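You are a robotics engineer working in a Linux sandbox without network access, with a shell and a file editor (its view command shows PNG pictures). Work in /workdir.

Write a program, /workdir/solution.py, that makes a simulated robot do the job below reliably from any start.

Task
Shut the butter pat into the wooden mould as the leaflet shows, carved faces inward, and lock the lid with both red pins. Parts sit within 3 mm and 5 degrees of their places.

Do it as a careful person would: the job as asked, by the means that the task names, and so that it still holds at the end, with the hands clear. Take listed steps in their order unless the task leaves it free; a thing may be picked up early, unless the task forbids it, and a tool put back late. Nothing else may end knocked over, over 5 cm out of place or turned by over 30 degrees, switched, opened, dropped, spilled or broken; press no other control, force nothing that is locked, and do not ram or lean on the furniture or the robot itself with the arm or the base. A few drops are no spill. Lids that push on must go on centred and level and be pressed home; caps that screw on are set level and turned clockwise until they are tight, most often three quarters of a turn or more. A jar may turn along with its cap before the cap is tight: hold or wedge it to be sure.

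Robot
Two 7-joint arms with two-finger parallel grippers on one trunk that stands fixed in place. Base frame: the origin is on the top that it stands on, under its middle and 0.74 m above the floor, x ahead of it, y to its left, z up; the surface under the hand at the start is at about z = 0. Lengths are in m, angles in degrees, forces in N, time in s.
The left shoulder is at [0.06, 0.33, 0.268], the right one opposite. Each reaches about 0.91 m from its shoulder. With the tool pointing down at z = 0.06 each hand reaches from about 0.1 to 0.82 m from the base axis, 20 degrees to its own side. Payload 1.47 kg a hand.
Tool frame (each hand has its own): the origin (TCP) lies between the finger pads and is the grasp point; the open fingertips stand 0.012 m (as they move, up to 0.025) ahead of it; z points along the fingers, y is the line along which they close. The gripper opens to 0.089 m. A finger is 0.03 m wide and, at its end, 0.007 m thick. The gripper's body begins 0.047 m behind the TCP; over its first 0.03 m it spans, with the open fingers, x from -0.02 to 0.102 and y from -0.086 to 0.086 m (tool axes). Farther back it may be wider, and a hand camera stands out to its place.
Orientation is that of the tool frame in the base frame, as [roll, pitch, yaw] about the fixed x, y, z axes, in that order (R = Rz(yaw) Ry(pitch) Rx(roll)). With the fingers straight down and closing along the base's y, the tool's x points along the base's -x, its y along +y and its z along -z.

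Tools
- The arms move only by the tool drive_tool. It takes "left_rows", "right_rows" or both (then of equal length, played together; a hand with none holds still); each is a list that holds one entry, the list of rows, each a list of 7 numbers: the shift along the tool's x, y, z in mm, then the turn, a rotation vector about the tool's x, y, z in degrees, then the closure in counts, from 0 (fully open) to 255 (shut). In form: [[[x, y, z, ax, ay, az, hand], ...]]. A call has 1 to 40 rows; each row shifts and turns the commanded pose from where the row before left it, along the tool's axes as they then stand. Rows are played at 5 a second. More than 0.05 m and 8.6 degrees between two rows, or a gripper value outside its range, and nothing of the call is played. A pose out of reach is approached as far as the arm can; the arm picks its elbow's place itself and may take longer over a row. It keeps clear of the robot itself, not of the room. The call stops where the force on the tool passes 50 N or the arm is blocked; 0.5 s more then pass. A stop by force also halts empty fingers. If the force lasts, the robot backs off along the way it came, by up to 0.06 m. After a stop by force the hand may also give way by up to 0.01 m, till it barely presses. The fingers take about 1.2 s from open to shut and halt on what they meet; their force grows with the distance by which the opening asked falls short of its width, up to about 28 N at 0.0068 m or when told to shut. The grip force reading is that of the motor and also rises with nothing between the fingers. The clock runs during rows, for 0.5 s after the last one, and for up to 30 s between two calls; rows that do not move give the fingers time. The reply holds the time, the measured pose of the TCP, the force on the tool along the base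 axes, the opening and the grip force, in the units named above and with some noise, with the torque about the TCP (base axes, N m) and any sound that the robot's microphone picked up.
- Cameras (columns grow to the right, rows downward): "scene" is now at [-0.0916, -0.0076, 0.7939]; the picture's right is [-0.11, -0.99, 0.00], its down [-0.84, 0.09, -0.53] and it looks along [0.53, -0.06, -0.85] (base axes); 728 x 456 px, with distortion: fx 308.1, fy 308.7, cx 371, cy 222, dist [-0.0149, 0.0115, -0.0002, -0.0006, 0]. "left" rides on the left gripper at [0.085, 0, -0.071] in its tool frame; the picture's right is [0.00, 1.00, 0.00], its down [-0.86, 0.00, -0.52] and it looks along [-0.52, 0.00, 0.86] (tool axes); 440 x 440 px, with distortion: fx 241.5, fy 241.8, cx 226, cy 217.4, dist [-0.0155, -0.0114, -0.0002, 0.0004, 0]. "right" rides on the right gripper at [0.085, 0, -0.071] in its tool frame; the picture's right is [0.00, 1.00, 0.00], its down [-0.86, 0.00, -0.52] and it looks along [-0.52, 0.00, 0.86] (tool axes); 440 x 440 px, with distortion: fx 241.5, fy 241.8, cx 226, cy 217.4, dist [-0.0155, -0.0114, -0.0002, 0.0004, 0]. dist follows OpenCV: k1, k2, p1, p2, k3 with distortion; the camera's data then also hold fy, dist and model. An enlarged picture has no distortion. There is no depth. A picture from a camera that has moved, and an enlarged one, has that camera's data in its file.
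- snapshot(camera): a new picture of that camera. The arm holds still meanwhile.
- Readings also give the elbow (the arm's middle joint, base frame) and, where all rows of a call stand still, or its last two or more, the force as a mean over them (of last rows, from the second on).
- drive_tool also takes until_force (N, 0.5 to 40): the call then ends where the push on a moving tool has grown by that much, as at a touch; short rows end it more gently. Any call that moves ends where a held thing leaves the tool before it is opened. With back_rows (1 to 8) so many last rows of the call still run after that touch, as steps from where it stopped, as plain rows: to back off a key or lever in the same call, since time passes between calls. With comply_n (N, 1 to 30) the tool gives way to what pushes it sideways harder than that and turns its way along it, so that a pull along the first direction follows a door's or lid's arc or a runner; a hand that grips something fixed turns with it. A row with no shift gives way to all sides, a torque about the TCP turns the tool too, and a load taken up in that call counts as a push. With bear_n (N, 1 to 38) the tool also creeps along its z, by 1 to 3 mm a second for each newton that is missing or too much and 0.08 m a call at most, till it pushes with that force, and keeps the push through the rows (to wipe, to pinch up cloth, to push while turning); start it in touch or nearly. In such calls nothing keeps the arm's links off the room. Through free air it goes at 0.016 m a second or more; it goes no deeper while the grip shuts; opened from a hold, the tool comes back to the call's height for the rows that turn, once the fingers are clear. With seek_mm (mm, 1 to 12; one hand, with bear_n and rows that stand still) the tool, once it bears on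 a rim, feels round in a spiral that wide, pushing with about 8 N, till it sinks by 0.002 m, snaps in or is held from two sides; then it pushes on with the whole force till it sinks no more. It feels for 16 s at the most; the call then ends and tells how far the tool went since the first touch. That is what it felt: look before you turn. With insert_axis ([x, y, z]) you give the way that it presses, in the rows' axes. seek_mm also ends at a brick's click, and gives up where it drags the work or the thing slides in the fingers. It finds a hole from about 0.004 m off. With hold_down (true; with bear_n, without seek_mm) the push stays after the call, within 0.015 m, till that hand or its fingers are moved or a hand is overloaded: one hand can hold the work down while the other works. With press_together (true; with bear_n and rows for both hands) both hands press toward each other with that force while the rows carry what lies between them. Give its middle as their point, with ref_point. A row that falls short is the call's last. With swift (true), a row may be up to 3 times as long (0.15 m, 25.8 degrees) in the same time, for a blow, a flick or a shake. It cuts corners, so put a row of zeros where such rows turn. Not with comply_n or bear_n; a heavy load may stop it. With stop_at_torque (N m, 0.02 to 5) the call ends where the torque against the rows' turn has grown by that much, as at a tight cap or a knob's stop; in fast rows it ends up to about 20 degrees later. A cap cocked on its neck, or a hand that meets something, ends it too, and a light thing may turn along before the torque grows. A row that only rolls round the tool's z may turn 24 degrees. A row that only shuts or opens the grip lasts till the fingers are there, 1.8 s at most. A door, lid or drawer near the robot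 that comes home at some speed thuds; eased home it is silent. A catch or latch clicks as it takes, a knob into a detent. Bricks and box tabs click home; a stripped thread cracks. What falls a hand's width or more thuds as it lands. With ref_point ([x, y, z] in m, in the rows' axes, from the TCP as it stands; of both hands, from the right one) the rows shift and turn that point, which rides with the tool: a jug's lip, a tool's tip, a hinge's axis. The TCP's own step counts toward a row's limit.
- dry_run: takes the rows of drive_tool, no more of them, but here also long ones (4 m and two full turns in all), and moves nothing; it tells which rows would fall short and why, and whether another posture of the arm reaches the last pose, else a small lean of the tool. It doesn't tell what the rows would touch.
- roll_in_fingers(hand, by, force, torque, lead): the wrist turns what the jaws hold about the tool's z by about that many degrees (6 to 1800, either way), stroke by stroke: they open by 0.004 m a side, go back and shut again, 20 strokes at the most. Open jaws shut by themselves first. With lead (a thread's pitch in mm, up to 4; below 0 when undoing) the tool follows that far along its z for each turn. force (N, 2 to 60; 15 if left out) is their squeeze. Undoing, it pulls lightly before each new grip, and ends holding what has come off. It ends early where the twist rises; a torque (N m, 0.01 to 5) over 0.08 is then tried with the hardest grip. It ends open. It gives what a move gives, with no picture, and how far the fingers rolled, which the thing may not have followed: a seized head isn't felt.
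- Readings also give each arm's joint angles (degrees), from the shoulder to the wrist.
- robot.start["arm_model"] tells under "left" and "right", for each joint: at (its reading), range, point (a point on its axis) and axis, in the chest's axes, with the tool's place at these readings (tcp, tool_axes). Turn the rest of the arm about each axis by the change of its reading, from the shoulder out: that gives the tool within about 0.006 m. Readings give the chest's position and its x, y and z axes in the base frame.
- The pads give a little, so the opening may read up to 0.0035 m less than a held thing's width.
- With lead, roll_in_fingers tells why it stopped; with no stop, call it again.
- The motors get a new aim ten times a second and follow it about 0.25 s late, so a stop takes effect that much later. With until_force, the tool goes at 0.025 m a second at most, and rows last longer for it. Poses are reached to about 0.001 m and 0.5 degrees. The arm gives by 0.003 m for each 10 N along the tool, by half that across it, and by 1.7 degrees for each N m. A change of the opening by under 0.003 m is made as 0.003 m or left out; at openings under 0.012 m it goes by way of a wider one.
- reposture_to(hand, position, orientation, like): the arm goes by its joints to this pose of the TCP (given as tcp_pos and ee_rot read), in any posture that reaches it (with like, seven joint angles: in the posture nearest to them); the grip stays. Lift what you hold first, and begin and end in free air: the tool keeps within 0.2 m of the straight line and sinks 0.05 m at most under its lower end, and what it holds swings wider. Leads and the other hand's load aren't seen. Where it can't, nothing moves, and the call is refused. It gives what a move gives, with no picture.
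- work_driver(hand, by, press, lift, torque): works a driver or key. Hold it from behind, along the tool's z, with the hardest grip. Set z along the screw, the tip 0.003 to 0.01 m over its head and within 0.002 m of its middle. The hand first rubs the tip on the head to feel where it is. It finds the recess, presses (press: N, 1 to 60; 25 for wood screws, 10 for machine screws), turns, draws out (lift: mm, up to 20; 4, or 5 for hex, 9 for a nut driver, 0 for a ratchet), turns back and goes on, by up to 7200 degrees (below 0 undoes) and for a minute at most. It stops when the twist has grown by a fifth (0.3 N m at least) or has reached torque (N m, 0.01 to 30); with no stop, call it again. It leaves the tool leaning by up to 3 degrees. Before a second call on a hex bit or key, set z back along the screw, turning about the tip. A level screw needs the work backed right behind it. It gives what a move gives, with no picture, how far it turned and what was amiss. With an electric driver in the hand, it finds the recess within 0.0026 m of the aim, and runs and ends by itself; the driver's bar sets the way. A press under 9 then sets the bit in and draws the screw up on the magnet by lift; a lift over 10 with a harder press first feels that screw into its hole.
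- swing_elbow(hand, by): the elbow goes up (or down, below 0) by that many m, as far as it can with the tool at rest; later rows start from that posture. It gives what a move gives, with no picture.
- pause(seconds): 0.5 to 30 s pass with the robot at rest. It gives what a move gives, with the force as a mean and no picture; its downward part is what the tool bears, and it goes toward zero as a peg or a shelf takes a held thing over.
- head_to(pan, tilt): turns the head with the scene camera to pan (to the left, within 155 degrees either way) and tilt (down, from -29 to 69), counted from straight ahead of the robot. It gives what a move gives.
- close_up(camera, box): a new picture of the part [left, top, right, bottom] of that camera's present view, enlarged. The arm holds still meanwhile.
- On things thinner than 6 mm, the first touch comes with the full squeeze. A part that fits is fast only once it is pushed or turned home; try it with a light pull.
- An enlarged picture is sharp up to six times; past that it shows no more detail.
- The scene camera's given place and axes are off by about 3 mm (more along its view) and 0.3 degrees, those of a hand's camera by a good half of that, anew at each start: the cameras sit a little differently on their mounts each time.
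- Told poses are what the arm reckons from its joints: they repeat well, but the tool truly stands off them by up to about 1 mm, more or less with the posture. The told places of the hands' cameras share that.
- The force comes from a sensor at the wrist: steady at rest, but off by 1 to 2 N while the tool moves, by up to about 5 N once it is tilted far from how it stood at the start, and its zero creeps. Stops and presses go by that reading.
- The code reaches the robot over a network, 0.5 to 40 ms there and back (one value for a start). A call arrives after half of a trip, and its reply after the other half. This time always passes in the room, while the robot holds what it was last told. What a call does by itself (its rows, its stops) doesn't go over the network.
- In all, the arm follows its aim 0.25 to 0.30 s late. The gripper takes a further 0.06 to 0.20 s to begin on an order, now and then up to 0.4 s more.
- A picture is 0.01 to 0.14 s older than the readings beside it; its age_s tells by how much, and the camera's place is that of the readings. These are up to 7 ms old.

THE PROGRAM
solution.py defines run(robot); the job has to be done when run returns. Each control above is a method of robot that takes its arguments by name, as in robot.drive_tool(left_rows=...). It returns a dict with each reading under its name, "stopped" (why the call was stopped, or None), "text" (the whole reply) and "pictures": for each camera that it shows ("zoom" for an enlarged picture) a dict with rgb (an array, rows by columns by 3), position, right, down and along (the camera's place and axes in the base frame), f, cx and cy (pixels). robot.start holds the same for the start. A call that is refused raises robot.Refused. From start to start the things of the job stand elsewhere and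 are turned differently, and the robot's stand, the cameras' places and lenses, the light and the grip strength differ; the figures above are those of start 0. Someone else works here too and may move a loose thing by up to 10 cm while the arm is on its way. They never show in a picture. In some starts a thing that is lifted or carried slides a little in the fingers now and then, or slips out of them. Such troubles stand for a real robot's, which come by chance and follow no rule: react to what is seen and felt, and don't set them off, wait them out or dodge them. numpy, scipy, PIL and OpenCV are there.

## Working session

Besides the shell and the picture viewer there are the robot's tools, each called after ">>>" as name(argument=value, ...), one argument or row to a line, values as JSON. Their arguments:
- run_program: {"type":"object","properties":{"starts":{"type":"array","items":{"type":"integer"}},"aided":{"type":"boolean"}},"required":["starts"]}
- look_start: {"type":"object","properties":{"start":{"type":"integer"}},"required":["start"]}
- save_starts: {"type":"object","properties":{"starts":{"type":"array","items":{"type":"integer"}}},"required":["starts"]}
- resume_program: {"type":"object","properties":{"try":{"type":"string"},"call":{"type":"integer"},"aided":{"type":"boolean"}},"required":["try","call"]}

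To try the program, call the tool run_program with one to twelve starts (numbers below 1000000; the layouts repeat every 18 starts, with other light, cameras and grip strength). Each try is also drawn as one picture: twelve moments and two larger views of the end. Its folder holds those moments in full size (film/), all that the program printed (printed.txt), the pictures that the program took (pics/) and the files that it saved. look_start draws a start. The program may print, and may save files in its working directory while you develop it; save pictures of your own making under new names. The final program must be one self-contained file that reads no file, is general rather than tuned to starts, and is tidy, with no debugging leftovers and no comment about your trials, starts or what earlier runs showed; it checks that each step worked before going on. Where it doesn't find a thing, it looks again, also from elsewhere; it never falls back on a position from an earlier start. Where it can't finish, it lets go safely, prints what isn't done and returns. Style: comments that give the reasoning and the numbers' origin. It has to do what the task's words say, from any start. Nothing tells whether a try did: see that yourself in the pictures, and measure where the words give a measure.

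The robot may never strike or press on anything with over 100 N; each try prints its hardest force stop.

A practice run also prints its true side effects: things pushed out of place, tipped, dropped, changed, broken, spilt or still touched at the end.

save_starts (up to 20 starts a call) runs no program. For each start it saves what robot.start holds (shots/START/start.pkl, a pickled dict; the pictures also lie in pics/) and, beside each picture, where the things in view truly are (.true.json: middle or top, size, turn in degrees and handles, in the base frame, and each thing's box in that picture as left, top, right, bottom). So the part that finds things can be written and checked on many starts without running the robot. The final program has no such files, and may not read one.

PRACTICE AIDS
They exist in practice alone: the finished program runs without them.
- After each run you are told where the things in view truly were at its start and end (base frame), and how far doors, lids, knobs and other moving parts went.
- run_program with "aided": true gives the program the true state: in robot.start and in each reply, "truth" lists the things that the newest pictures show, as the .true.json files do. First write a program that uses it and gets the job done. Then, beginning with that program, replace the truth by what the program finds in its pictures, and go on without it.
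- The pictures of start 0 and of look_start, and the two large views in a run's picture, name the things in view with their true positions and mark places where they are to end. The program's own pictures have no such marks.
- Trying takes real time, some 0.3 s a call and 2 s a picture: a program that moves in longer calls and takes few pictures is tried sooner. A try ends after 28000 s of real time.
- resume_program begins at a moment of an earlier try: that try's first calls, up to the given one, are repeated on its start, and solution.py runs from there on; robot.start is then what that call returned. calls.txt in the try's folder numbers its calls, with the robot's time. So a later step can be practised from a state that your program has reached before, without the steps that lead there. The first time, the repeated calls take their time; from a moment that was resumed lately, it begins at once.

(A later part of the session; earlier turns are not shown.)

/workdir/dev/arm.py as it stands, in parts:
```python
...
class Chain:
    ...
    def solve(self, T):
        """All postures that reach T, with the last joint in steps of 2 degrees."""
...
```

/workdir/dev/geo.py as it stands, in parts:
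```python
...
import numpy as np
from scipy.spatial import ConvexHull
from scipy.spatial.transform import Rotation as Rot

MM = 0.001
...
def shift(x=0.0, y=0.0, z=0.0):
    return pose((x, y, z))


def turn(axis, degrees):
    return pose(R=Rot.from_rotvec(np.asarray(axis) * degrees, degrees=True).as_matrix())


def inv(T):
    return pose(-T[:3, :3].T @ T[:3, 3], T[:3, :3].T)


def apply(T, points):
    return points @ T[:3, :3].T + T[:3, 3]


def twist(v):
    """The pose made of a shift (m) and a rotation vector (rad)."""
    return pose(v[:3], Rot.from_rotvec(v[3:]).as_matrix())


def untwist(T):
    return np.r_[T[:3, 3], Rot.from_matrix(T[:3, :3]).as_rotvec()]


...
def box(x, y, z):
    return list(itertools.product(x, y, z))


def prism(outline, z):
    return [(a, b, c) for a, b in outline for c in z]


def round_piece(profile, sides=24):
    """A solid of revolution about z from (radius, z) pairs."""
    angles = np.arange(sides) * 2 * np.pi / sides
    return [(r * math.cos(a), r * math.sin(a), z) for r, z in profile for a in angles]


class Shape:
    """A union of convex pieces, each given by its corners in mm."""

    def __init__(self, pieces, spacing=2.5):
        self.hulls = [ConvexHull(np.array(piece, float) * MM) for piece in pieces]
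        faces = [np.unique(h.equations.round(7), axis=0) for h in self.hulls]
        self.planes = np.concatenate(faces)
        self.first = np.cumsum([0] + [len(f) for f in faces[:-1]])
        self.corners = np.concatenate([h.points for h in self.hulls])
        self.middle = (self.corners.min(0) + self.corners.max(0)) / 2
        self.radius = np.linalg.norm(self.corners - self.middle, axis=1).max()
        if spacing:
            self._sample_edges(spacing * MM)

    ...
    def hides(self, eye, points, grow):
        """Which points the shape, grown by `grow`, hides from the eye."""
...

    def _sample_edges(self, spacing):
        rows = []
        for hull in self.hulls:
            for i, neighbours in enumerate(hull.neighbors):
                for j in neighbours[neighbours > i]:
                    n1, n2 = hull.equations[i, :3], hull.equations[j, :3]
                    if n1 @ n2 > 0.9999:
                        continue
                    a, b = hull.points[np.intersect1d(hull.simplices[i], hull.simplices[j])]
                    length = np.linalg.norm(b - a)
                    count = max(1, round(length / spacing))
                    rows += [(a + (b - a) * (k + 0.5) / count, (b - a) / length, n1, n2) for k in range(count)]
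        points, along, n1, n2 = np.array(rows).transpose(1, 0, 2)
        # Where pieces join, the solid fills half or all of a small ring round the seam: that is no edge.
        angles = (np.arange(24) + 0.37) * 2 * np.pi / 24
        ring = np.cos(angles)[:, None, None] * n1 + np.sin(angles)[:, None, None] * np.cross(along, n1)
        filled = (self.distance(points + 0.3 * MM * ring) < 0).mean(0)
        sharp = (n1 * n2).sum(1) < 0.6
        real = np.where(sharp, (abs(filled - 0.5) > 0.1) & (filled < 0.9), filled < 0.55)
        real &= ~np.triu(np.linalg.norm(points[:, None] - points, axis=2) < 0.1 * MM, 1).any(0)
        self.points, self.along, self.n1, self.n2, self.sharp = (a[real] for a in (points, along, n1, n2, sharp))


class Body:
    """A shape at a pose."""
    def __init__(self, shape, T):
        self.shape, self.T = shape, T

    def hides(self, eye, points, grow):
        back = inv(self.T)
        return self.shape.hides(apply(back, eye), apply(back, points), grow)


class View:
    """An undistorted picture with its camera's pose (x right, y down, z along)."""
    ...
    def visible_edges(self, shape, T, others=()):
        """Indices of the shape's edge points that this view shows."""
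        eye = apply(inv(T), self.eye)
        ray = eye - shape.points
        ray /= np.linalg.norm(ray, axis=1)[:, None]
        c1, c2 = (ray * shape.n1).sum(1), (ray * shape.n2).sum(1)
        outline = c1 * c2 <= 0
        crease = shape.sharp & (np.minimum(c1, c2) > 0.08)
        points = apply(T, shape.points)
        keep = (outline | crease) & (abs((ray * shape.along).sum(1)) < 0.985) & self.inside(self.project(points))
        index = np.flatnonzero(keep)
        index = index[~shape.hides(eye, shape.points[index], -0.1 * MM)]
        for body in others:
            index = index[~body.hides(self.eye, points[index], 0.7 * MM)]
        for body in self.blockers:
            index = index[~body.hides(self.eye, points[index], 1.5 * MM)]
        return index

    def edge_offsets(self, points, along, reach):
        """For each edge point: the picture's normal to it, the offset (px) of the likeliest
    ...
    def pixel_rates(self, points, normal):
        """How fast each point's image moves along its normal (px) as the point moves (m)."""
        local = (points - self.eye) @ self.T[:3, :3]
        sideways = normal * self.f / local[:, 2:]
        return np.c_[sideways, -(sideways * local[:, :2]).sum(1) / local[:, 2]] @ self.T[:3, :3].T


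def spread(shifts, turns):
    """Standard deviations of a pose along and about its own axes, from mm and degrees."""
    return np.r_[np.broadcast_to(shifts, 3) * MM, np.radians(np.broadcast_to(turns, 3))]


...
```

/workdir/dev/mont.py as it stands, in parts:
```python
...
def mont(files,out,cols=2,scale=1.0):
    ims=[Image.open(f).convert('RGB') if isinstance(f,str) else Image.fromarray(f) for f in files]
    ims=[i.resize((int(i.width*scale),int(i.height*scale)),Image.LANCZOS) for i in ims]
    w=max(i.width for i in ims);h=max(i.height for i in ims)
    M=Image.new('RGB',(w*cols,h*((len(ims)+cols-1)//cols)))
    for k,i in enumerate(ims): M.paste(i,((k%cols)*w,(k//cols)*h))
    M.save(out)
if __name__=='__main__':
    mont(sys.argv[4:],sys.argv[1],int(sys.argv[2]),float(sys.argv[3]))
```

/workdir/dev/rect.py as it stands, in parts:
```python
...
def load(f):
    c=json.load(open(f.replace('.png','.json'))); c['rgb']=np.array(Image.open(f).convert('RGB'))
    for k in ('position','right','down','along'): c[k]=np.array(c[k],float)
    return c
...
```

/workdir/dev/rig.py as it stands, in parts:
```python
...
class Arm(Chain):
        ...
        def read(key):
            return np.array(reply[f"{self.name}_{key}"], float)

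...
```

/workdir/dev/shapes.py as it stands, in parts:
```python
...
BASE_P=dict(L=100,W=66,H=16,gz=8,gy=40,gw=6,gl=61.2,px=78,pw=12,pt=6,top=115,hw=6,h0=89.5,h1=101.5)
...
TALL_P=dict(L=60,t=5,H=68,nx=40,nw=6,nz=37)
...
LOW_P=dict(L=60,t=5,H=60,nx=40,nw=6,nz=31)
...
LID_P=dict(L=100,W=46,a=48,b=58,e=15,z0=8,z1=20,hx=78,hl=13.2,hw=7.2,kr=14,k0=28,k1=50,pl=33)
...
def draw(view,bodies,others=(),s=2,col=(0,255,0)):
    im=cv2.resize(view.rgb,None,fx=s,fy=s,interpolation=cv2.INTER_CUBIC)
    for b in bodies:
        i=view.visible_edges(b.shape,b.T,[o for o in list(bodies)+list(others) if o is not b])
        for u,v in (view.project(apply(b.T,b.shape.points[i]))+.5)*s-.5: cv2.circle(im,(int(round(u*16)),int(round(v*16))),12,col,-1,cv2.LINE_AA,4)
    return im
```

View /workdir/pics/a.png

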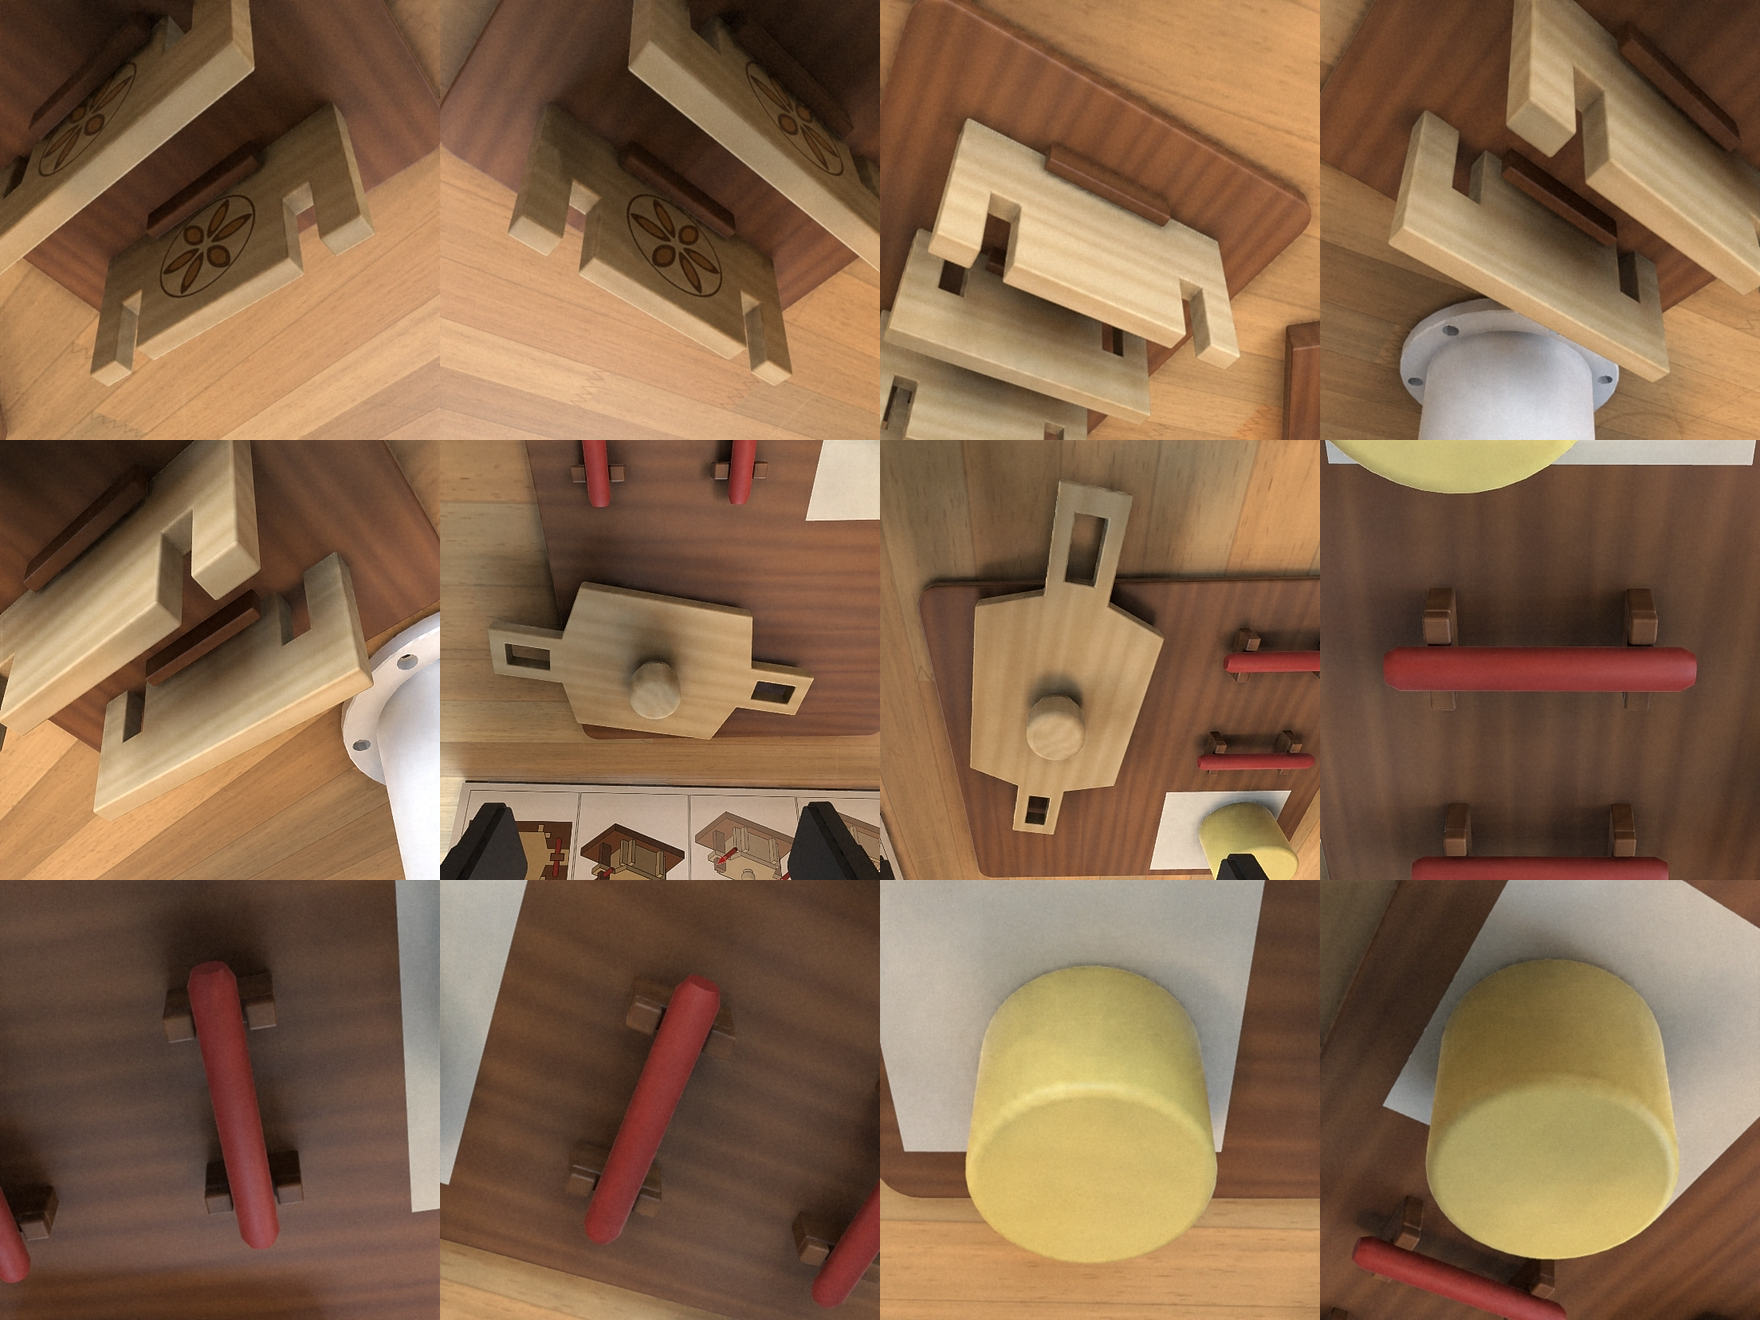

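View /workdir/pics/b.png

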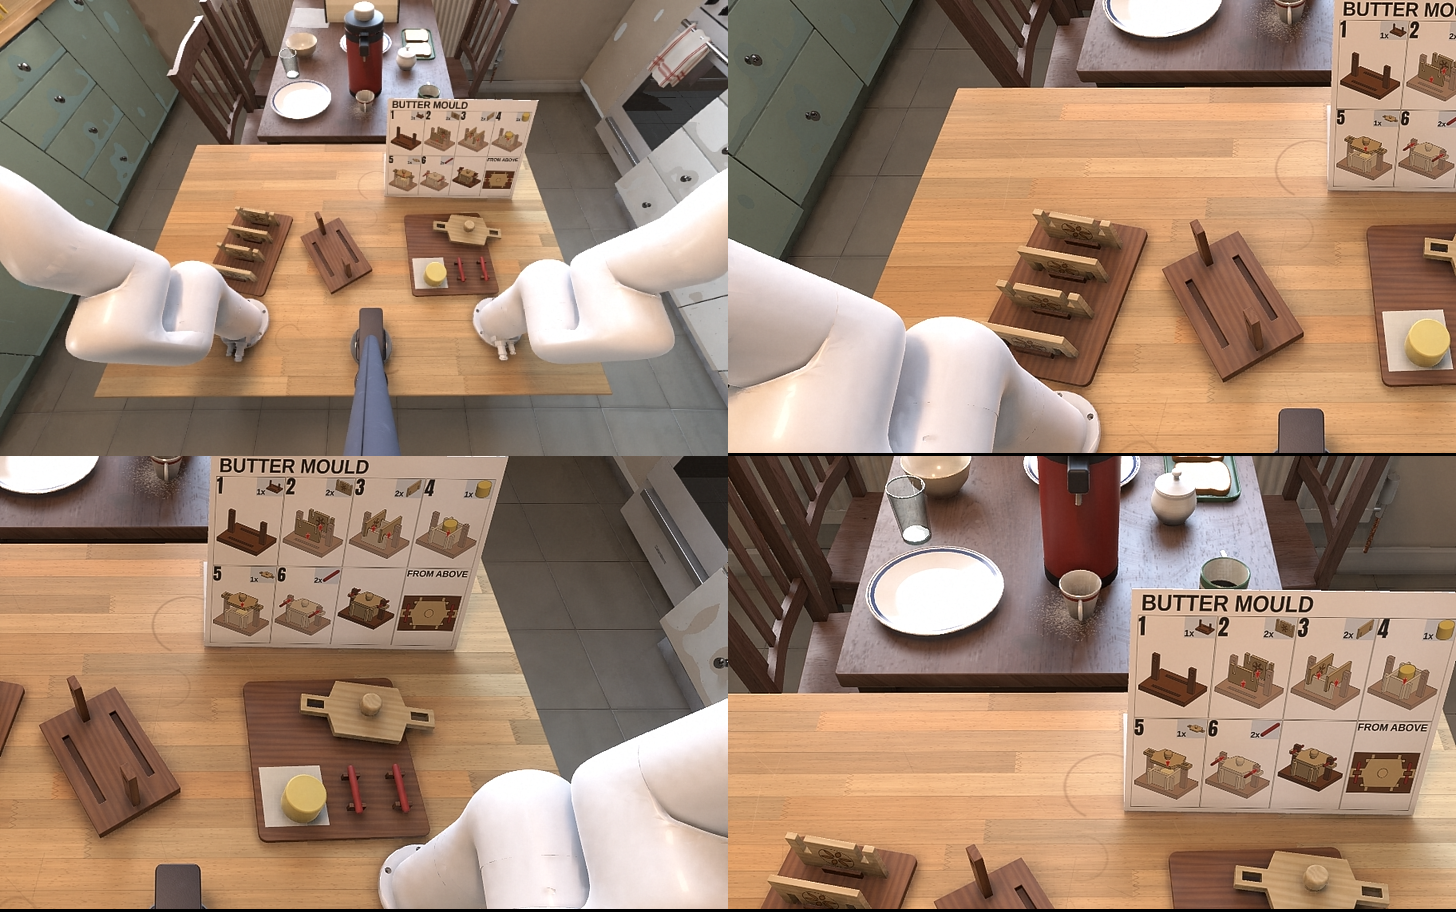

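```bash
cd /workdir; python3 - <<'E'
s=open('dev/geo.py').read()
s=s.replace("from scipy.spatial import ConvexHull\n","from scipy.spatial import ConvexHull, cKDTree\n")
s=s.replace("        real &= ~np.triu(np.linalg.norm(points[:, None] - points, axis=2) < 0.1 * MM, 1).any(0)\n","        real[cKDTree(points).query_pairs(0.1 * MM, output_type=\"ndarray\")[:, 1]] = False\n        # The wood's edges are rounded, so they show a little inside the sharp corner.\n        points = points - (sharp & (filled < 0.5))[:, None] * bevel * MM * (n1 + n2)\n")
s=s.replace("def __init__(self, pieces, spacing=2.5):","def __init__(self, pieces, spacing=2.5, bevel=0.0):").replace("self._sample_edges(spacing * MM)","self._sample_edges(spacing * MM, bevel)").replace("def _sample_edges(self, spacing):","def _sample_edges(self, spacing, bevel):")
s=s.replace("index = index[~shape.hides(eye, shape.points[index], -0.1 * MM)]","index = index[~shape.hides(eye, shape.points[index] + 0.6 * MM * (shape.n1 + shape.n2)[index], -0.05 * MM)]")
open('dev/geo.py','w').write(s)
E
cat >> dev/shapes.py <<'E'
BUTTER_P=dict(r=28,H=46,f=3)
def butter(r,H,f): return [round_piece([(r-f,0),(r-.3*f,.3*f),(r,f),(r,H-f),(r-.3*f,H-.3*f),(r-f,H)],36)]
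PIN_P=dict(r=5,L=35,c=3,e=3.3)
def pin(r,L,c,e): return [np.array(round_piece([(e,-L),(r,c-L),(r,L-c),(e,L)],20))[:,[2,0,1]]]
RACK_P=dict(L=90,W=130,H=10,rl=28,r0=6,r1=12,rt=22,c=7)
def plate(L,W,H,c): return prism([(sx*x,sy*y) for x,y in ((L,W-c*1.7),(L-c*.5,W-c*.5),(L-c*1.7,W)) for sx in (1,-1) for sy in (1,-1)],(0,H))
def rack(L,W,H,rl,r0,r1,rt,c): return [plate(L,W,H,c)]+[box((-rl,rl),(y+s*r0,y+s*r1),(H,rt)) for y in (-90,-30,30,90) for s in (1,-1)]
BOARD_P=dict(L=120,W=130,H=10,c=7,x0=20,x1=85,y=-65,d=22,t=3,w=11.5,g=5.5,top=26,seat=22)
def board(L,W,H,c,x0,x1,y,d,t,w,g,top,seat):
    return [plate(L,W,H,c)]+[b for x in (x0,x1) for yy in (y-d,y+d) for b in (box((x-w,x-g),(yy-t,yy+t),(H,top)),box((x+g,x+w),(yy-t,yy+t),(H,top)),box((x-g,x+g),(yy-t,yy+t),(H,seat)))]
E
cat > dev/dims.py <<'E'
import sys,time,pickle; sys.path.insert(0,'dev')
from shapes import *; from mont import mont
np.set_printoptions(precision=2,suppress=True,linewidth=160)
def bundle(make,P,free,T,views,arms,others,sigma,iters=(8,5,4,3,2,2),bev=0.3,verbose=True):
    P=dict(P);P0=dict(P);P['bev']=bev;names=list(free)+['bev'];nd=len(names);T0=T
    told=[v.T.copy() for v in views];nv=len(views);armc={a:np.zeros(6) for a in set(arms)};al=sorted(armc);vc=np.zeros((nv,6))
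    def mk(P): return Shape(make(**{k:v for k,v in P.items() if k!='bev'}),bevel=P['bev'])
    for it,r in enumerate(iters):
        S=mk(P);D=[]
        if it>=2:
            for k in names:
                S2=mk({**P,k:P[k]+0.003});d,i=cKDTree(S2.points).query(S.points);D.append(np.where((d<2e-5)[:,None],(S2.points[i]-S.points)/0.003,0))
        else: D=[0*S.points]*nd
        D=np.array(D);N=nd+6+6*len(al)+6*nv;Js=[];offs=[];ws=[]
        for j,v in enumerate(views):
            v.T=told[j]@twist(armc[arms[j]]+vc[j])
            i=v.visible_edges(S,T,others);pts=apply(T,S.points[i]);n,off,c=v.edge_offsets(pts,S.along[i]@T[:3,:3].T,r)
            rw=v.pixel_rates(pts,n);ro=rw@T[:3,:3];rc=rw@v.T[:3,:3];J=np.zeros((len(i),N))
            J[:,:nd]=np.einsum('kni,ni->nk',D[:,i],ro);J[:,nd:nd+6]=np.c_[ro,np.cross(S.points[i],ro)]
            Jc=-np.c_[rc,np.cross(apply(inv(v.T),pts),rc)];a=nd+6+6*al.index(arms[j]);J[:,a:a+6]=Jc;b=nd+6+6*len(al)+6*j;J[:,b:b+6]=Jc
            Js.append(J);offs.append(off);ws.append(np.clip((c-.008)/.04,0,1))
        J,off,wt=map(np.concatenate,(Js,offs,ws))
        sg=np.r_[[1.0]*(nd-1),.2,sigma,np.tile(spread(1.2,.17),len(al)),np.tile(spread(.3,.05),nv)]
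        drift=np.r_[[0]*nd,untwist(inv(T0)@T),np.concatenate([armc[a] for a in al]),vc.ravel()];step=np.zeros(N)
        for sc in (r,r/2,r/3,r/3):
            w=wt/(1+((off-J@step)/sc)**2)**2/max(1,r/2)**2
            H=J.T*w@J+np.diag(sg**-2.);step=np.linalg.solve(H,J.T*w@off-drift/sg**2)
        for k,n in enumerate(names): P[n]+=step[k]
        T=T@twist(step[nd:nd+6])
        for k,a in enumerate(al): armc[a]+=step[nd+6+6*k:nd+12+6*k]
        vc+=step[nd+6+6*len(al):].reshape(nv,6)
    sd=np.sqrt(np.diag(np.linalg.inv(H)))
    if verbose:
        print(make.__name__,' '.join(f'{n}={P[n]:.2f}±{sd[k]:.2f}' for k,n in enumerate(names)))
        print('   pose',T[:3,3]*1000,Rot.from_matrix(T[:3,:3]).as_euler('xyz',degrees=True),'share',np.mean(abs(off-J@step)<1).round(2),{a:np.r_[c[:3]*1000,np.degrees(c[3:])].round(2).tolist() for a,c in armc.items()})
    return S,T
if __name__=='__main__':
  log,th=pickle.load(open('runs/005_start19/log.pkl','rb'))
  def V(*idx): return [View(log[i][1]) for i in idx],[log[i][3] for i in idx]
  flat=spread((3,3,.05),(.02,.02,2));ims=[]
  def go(make,P,free,T,idx,others=(),sigma=flat,**k):
    vs,arms=V(*idx);S,T=bundle(make,P,free,T,vs,arms,others,sigma,**k);ims.append(draw(vs[0],[Body(S,T)],others,s=1));return Body(S,T)
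  go(base,BASE_P,'H gz gy gw gl px pw pt top hw h0 h1'.split(),shift(.255,.103)@turn(Z,31),(4,5,6,7))
  sides=[Body(Shape(m(**P)),shift(x,y,.01)@turn(Z,-101)) for m,P,x,y in ((tall,TALL_P,.361,.339),(low,LOW_P,.302,.35),(tall,TALL_P,.243,.362),(low,LOW_P,.185,.374))]
  R=go(rack,RACK_P,'rl r0 r1 rt'.split(),shift(.273,.356)@turn(Z,-101),(10,8,9,11,12),sides)
  go(tall,TALL_P,'t nx nw nz'.split(),sides[0].T,(8,9,10),[R]+sides[1:])
  go(low,LOW_P,'t nx nw nz'.split(),sides[3].T,(11,12),[R]+sides[:3])
  Ld=go(lid,LID_P,'W a b e z0 z1 hx hl hw kr k0'.split(),shift(.322,-.288,.01)@turn(Z,81),(14,13))
  ps=[go(pin,PIN_P,'r c e'.split(),shift(.197,-.251,.027)@turn(Z,2),(16,15,17),sigma=spread((3,3,.3),(.01,.02,2)),bev=0),Body(Shape(pin(**PIN_P)),shift(.199,-.316,.027)@turn(Z,2))]
  B=go(butter,BUTTER_P,'r f'.split(),shift(.181,-.175,.01),(18,19),sigma=spread((3,3,.3),.01),bev=0)
  go(board,BOARD_P,'x0 x1 y d t w g top'.split(),shift(.261,-.229)@turn(Z,-88),(15,13,14,16,17),ps+[B,Ld])
  mont(ims,'pics/a.png',4)
E
time python3 dev/dims.py
```

```text
base H=17.98±0.39 gz=8.00±1.00 gy=40.35±0.07 gw=6.28±0.12 gl=62.09±0.26 px=78.98±0.13 pw=11.31±0.10 pt=5.39±0.11 top=116.01±0.37 hw=6.47±0.15 h0=91.17±0.43 h1=103.67±0.38 bev=-0.39±0.11
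   pose [254.22 104.08   0.  ] [ 0.01  0.01 31.06] share 0.94 {'left': [-0.05, 0.62, 0.77, 0.05, 0.05, 0.05]}
rack rl=28.19±0.08 r0=5.77±0.17 r1=12.14±0.12 rt=22.07±0.17 bev=0.43±0.06
   pose [272.81 356.55   0.01] [  -0.     -0.01 -101.23] share 0.81 {'right': [0.37, -0.17, 1.04, 0.04, 0.06, -0.02], 'left': [0.02, -0.37, 4.11, 0.18, 0.11, 0.03]}
tall t=4.04±0.15 nx=40.50±0.11 nw=6.43±0.18 nz=36.63±0.17 bev=-0.61±0.16
   pose [360.15 339.3   10.  ] [  -0.     -0.01 -101.3 ] share 0.95 {'left': [-0.2, -0.59, 1.02, -0.08, 0.05, 0.07]}
low t=4.75±0.14 nx=40.38±0.11 nw=6.02±0.17 nz=32.36±0.28 bev=-0.20±0.15
   pose [184.94 374.95  10.  ] [  -0.     -0.   -101.29] share 0.95 {'right': [-0.58, 0.57, -0.59, -0.03, 0.03, 0.0], 'left': [0.09, -0.35, 1.06, 0.1, -0.05, 0.01]}
lid W=45.98±0.11 a=48.10±0.13 b=58.17±0.13 e=14.83±0.15 z0=10.03±0.34 z1=21.77±0.36 hx=78.32±0.17 hl=13.01±0.20 hw=7.00±0.18 kr=14.91±0.12 k0=29.53±0.55 bev=0.02±0.16
   pose [ 321.29 -288.13   10.  ] [ 0.    0.   81.42] share 0.96 {'right': [0.49, -0.81, 0.57, -0.09, 0.11, 0.07]}
pin r=5.18±0.03 c=2.32±0.41 e=3.78±0.15 bev=-0.24±0.08
   pose [ 196.7  -250.68   27.02] [0.   0.   1.77] share 0.88 {'right': [0.81, -0.49, -0.71, 0.04, 0.05, 0.07], 'left': [-0.06, -0.14, 0.68, 0.03, 0.04, -0.04]}
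butter r=28.70±0.16 f=2.13±0.18 bev=0.00±0.20
   pose [ 179.77 -173.39   10.  ] [-0.  0.  0.] share 0.94 {'left': [-0.44, -0.19, -0.34, 0.0, -0.01, 0.03]}
board x0=19.72±0.21 x1=85.21±0.19 y=-64.40±0.15 d=22.56±0.06 t=2.92±0.13 w=11.99±0.12 g=5.50±0.20 top=26.32±0.26 bev=0.20±0.12
   pose [ 260.29 -229.19    0.  ] [  0.    -0.   -88.33] share 0.83 {'right': [0.43, -0.3, 0.15, 0.01, 0.02, 0.19], 'left': [-0.19, -0.39, -0.04, 0.02, 0.05, 0.01]}
real	0m21.897s
user	0m29.594s
sys	0m3.656s
```

View /workdir/pics/a.png

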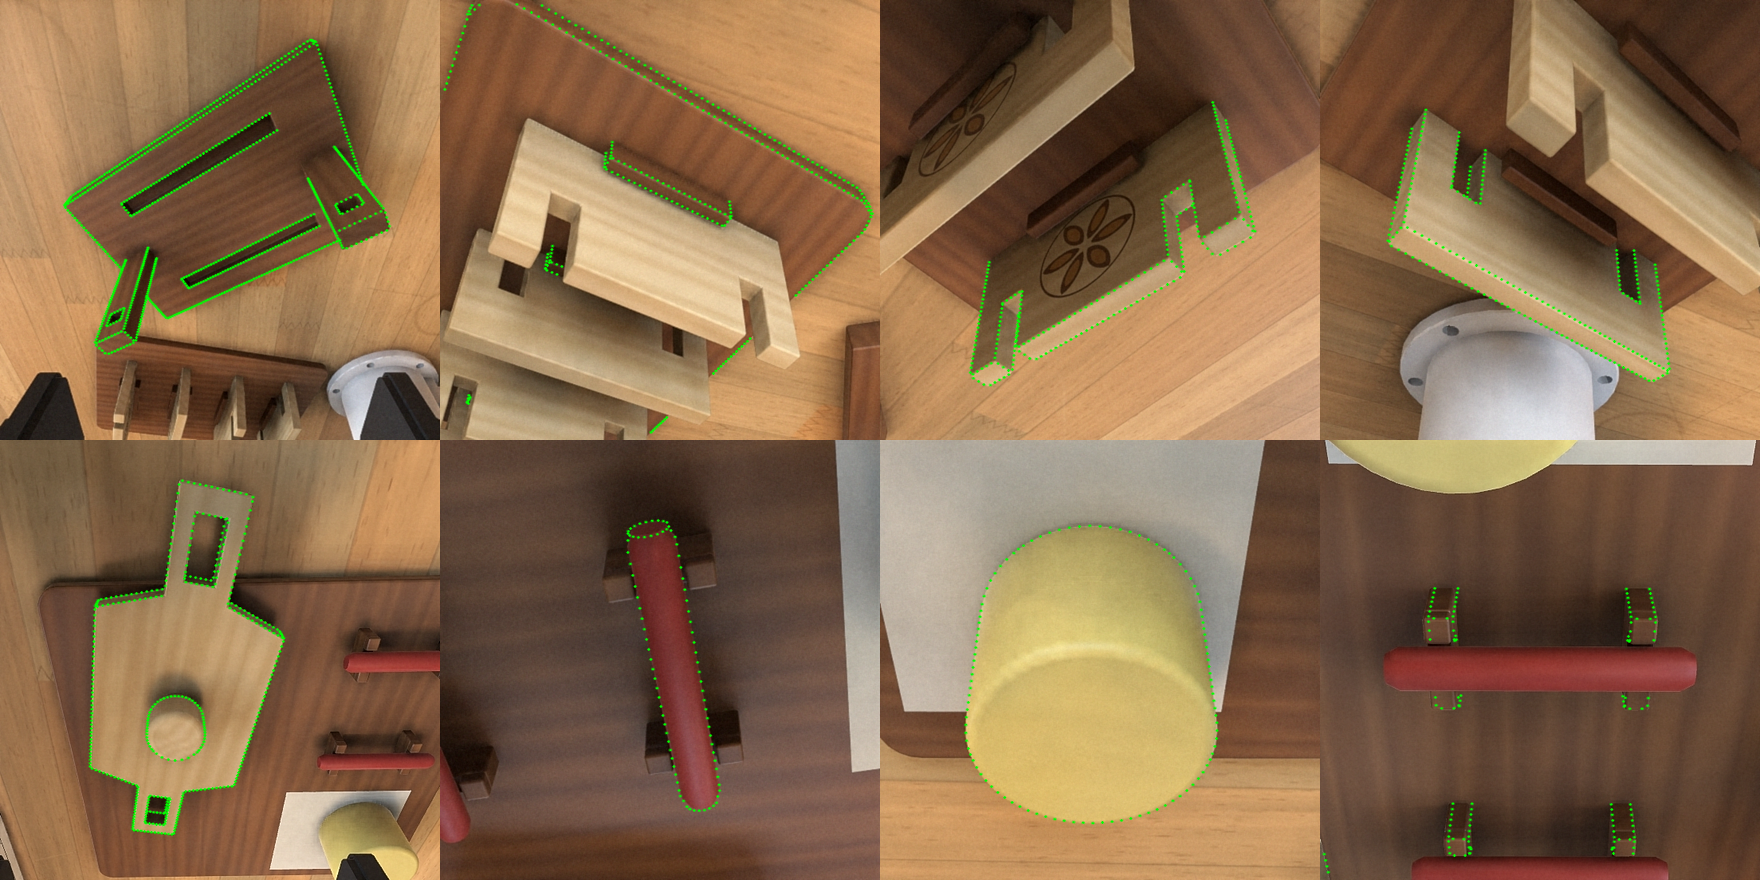

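```bash
cd /workdir; sed -i 's/sg=np.r_\[\[1.0\]\*(nd-1),.2,sigma,np.tile(spread(1.2,.17),len(al))/sg=np.r_[[1.0]*(nd-1),.001,sigma,np.tile(spread((1.2,1.2,5),.17),len(al))/; s/bev=0.3,verbose/bev=0.2,verbose/' dev/dims.py; sed -i "s/'H gz gy gw gl px pw pt top hw h0 h1'/'H gy gw gl px pw pt hw h0 h1'/; s/,'r f'.split/,'f'.split/; s/'r c e'/'c e'/" dev/dims.py; python3 dev/dims.py
```

```text
base H=18.05±0.15 gy=40.00±0.03 gw=5.63±0.03 gl=60.89±0.18 px=78.31±0.06 pw=11.80±0.04 pt=5.94±0.04 hw=5.86±0.10 h0=90.53±0.26 h1=101.71±0.22 bev=0.20±0.00
   pose [254.2  104.07   0.  ] [ 0.01  0.02 31.07] share 0.94 {'left': [-0.01, -0.6, 3.57, -0.01, 0.04, 0.04]}
rack rl=28.04±0.07 r0=6.19±0.13 r1=12.13±0.12 rt=22.37±0.16 bev=0.20±0.00
   pose [272.79 356.6   -0.  ] [  -0.     -0.01 -101.25] share 0.78 {'right': [0.32, 0.34, 0.42, 0.06, 0.06, 0.01], 'left': [0.18, -0.05, 3.42, 0.17, 0.07, 0.03]}
tall t=4.78±0.03 nx=39.95±0.04 nw=5.56±0.04 nz=37.04±0.17 bev=0.20±0.00
   pose [360.13 339.3   10.  ] [  -0.     -0.   -101.29] share 0.95 {'left': [-0.2, -1.33, 4.43, -0.07, 0.05, 0.08]}
low t=5.12±0.04 nx=40.11±0.06 nw=5.58±0.06 nz=31.75±0.18 bev=0.20±0.00
   pose [184.43 374.29  10.  ] [  -0.      0.   -101.32] share 0.94 {'right': [-0.04, 0.17, 0.73, -0.01, 0.07, 0.02], 'left': [0.22, -0.38, 3.7, 0.1, -0.01, 0.04]}
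lid W=46.07±0.07 a=48.14±0.12 b=58.19±0.13 e=14.99±0.06 z0=9.83±0.34 z1=21.92±0.30 hx=78.18±0.11 hl=12.81±0.08 hw=6.82±0.06 kr=14.84±0.12 k0=29.40±0.56 bev=0.20±0.00
   pose [ 321.32 -288.12   10.  ] [ 0.    0.   81.42] share 0.96 {'right': [0.5, -0.91, 1.02, -0.1, 0.11, 0.07]}
pin c=2.95±0.24 e=3.47±0.07 bev=0.00±0.00
   pose [ 196.71 -250.65   27.09] [0.   0.   1.82] share 0.96 {'right': [0.82, -0.93, 1.84, 0.06, 0.05, 0.08], 'left': [-0.12, -0.9, 4.36, 0.01, 0.04, -0.03]}
butter f=2.82±0.12 bev=0.00±0.00
   pose [ 179.78 -173.42   10.05] [0. 0. 0.] share 0.9 {'left': [-0.44, -0.83, 4.59, 0.03, -0.01, 0.03]}
board x0=19.90±0.20 x1=85.18±0.15 y=-64.53±0.15 d=22.85±0.05 t=2.85±0.03 w=12.05±0.05 g=5.61±0.08 top=26.26±0.26 bev=0.20±0.00
   pose [ 260.35 -229.1     0.  ] [ -0.    -0.   -88.32] share 0.83 {'right': [0.4, -0.41, 0.38, -0.02, 0.03, 0.18], 'left': [-0.05, -0.27, 2.75, 0.06, 0.01, 0.02]}
```

```bash
cd /workdir && ls && ls dev runs && wc -l dev/*.py
```

```text
dev
pics
runs
shots
solution.py
start0
tab.py
dev:
arm.py
build.py
dims.py
geo.py
kin.py
mont.py
mot.py
rect.py
rig.py
shapes.py
t1.py
t2.py
x1.py

runs:
002_start1
003_start1
004_start1
005_start19
  221 dev/arm.py
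    7 dev/build.py
   52 dev/dims.py
  242 dev/geo.py
   51 dev/kin.py
   11 dev/mont.py
   32 dev/mot.py
   30 dev/rect.py
  223 dev/rig.py
   36 dev/shapes.py
   18 dev/t1.py
   21 dev/t2.py
   56 dev/x1.py
 1000 total
```

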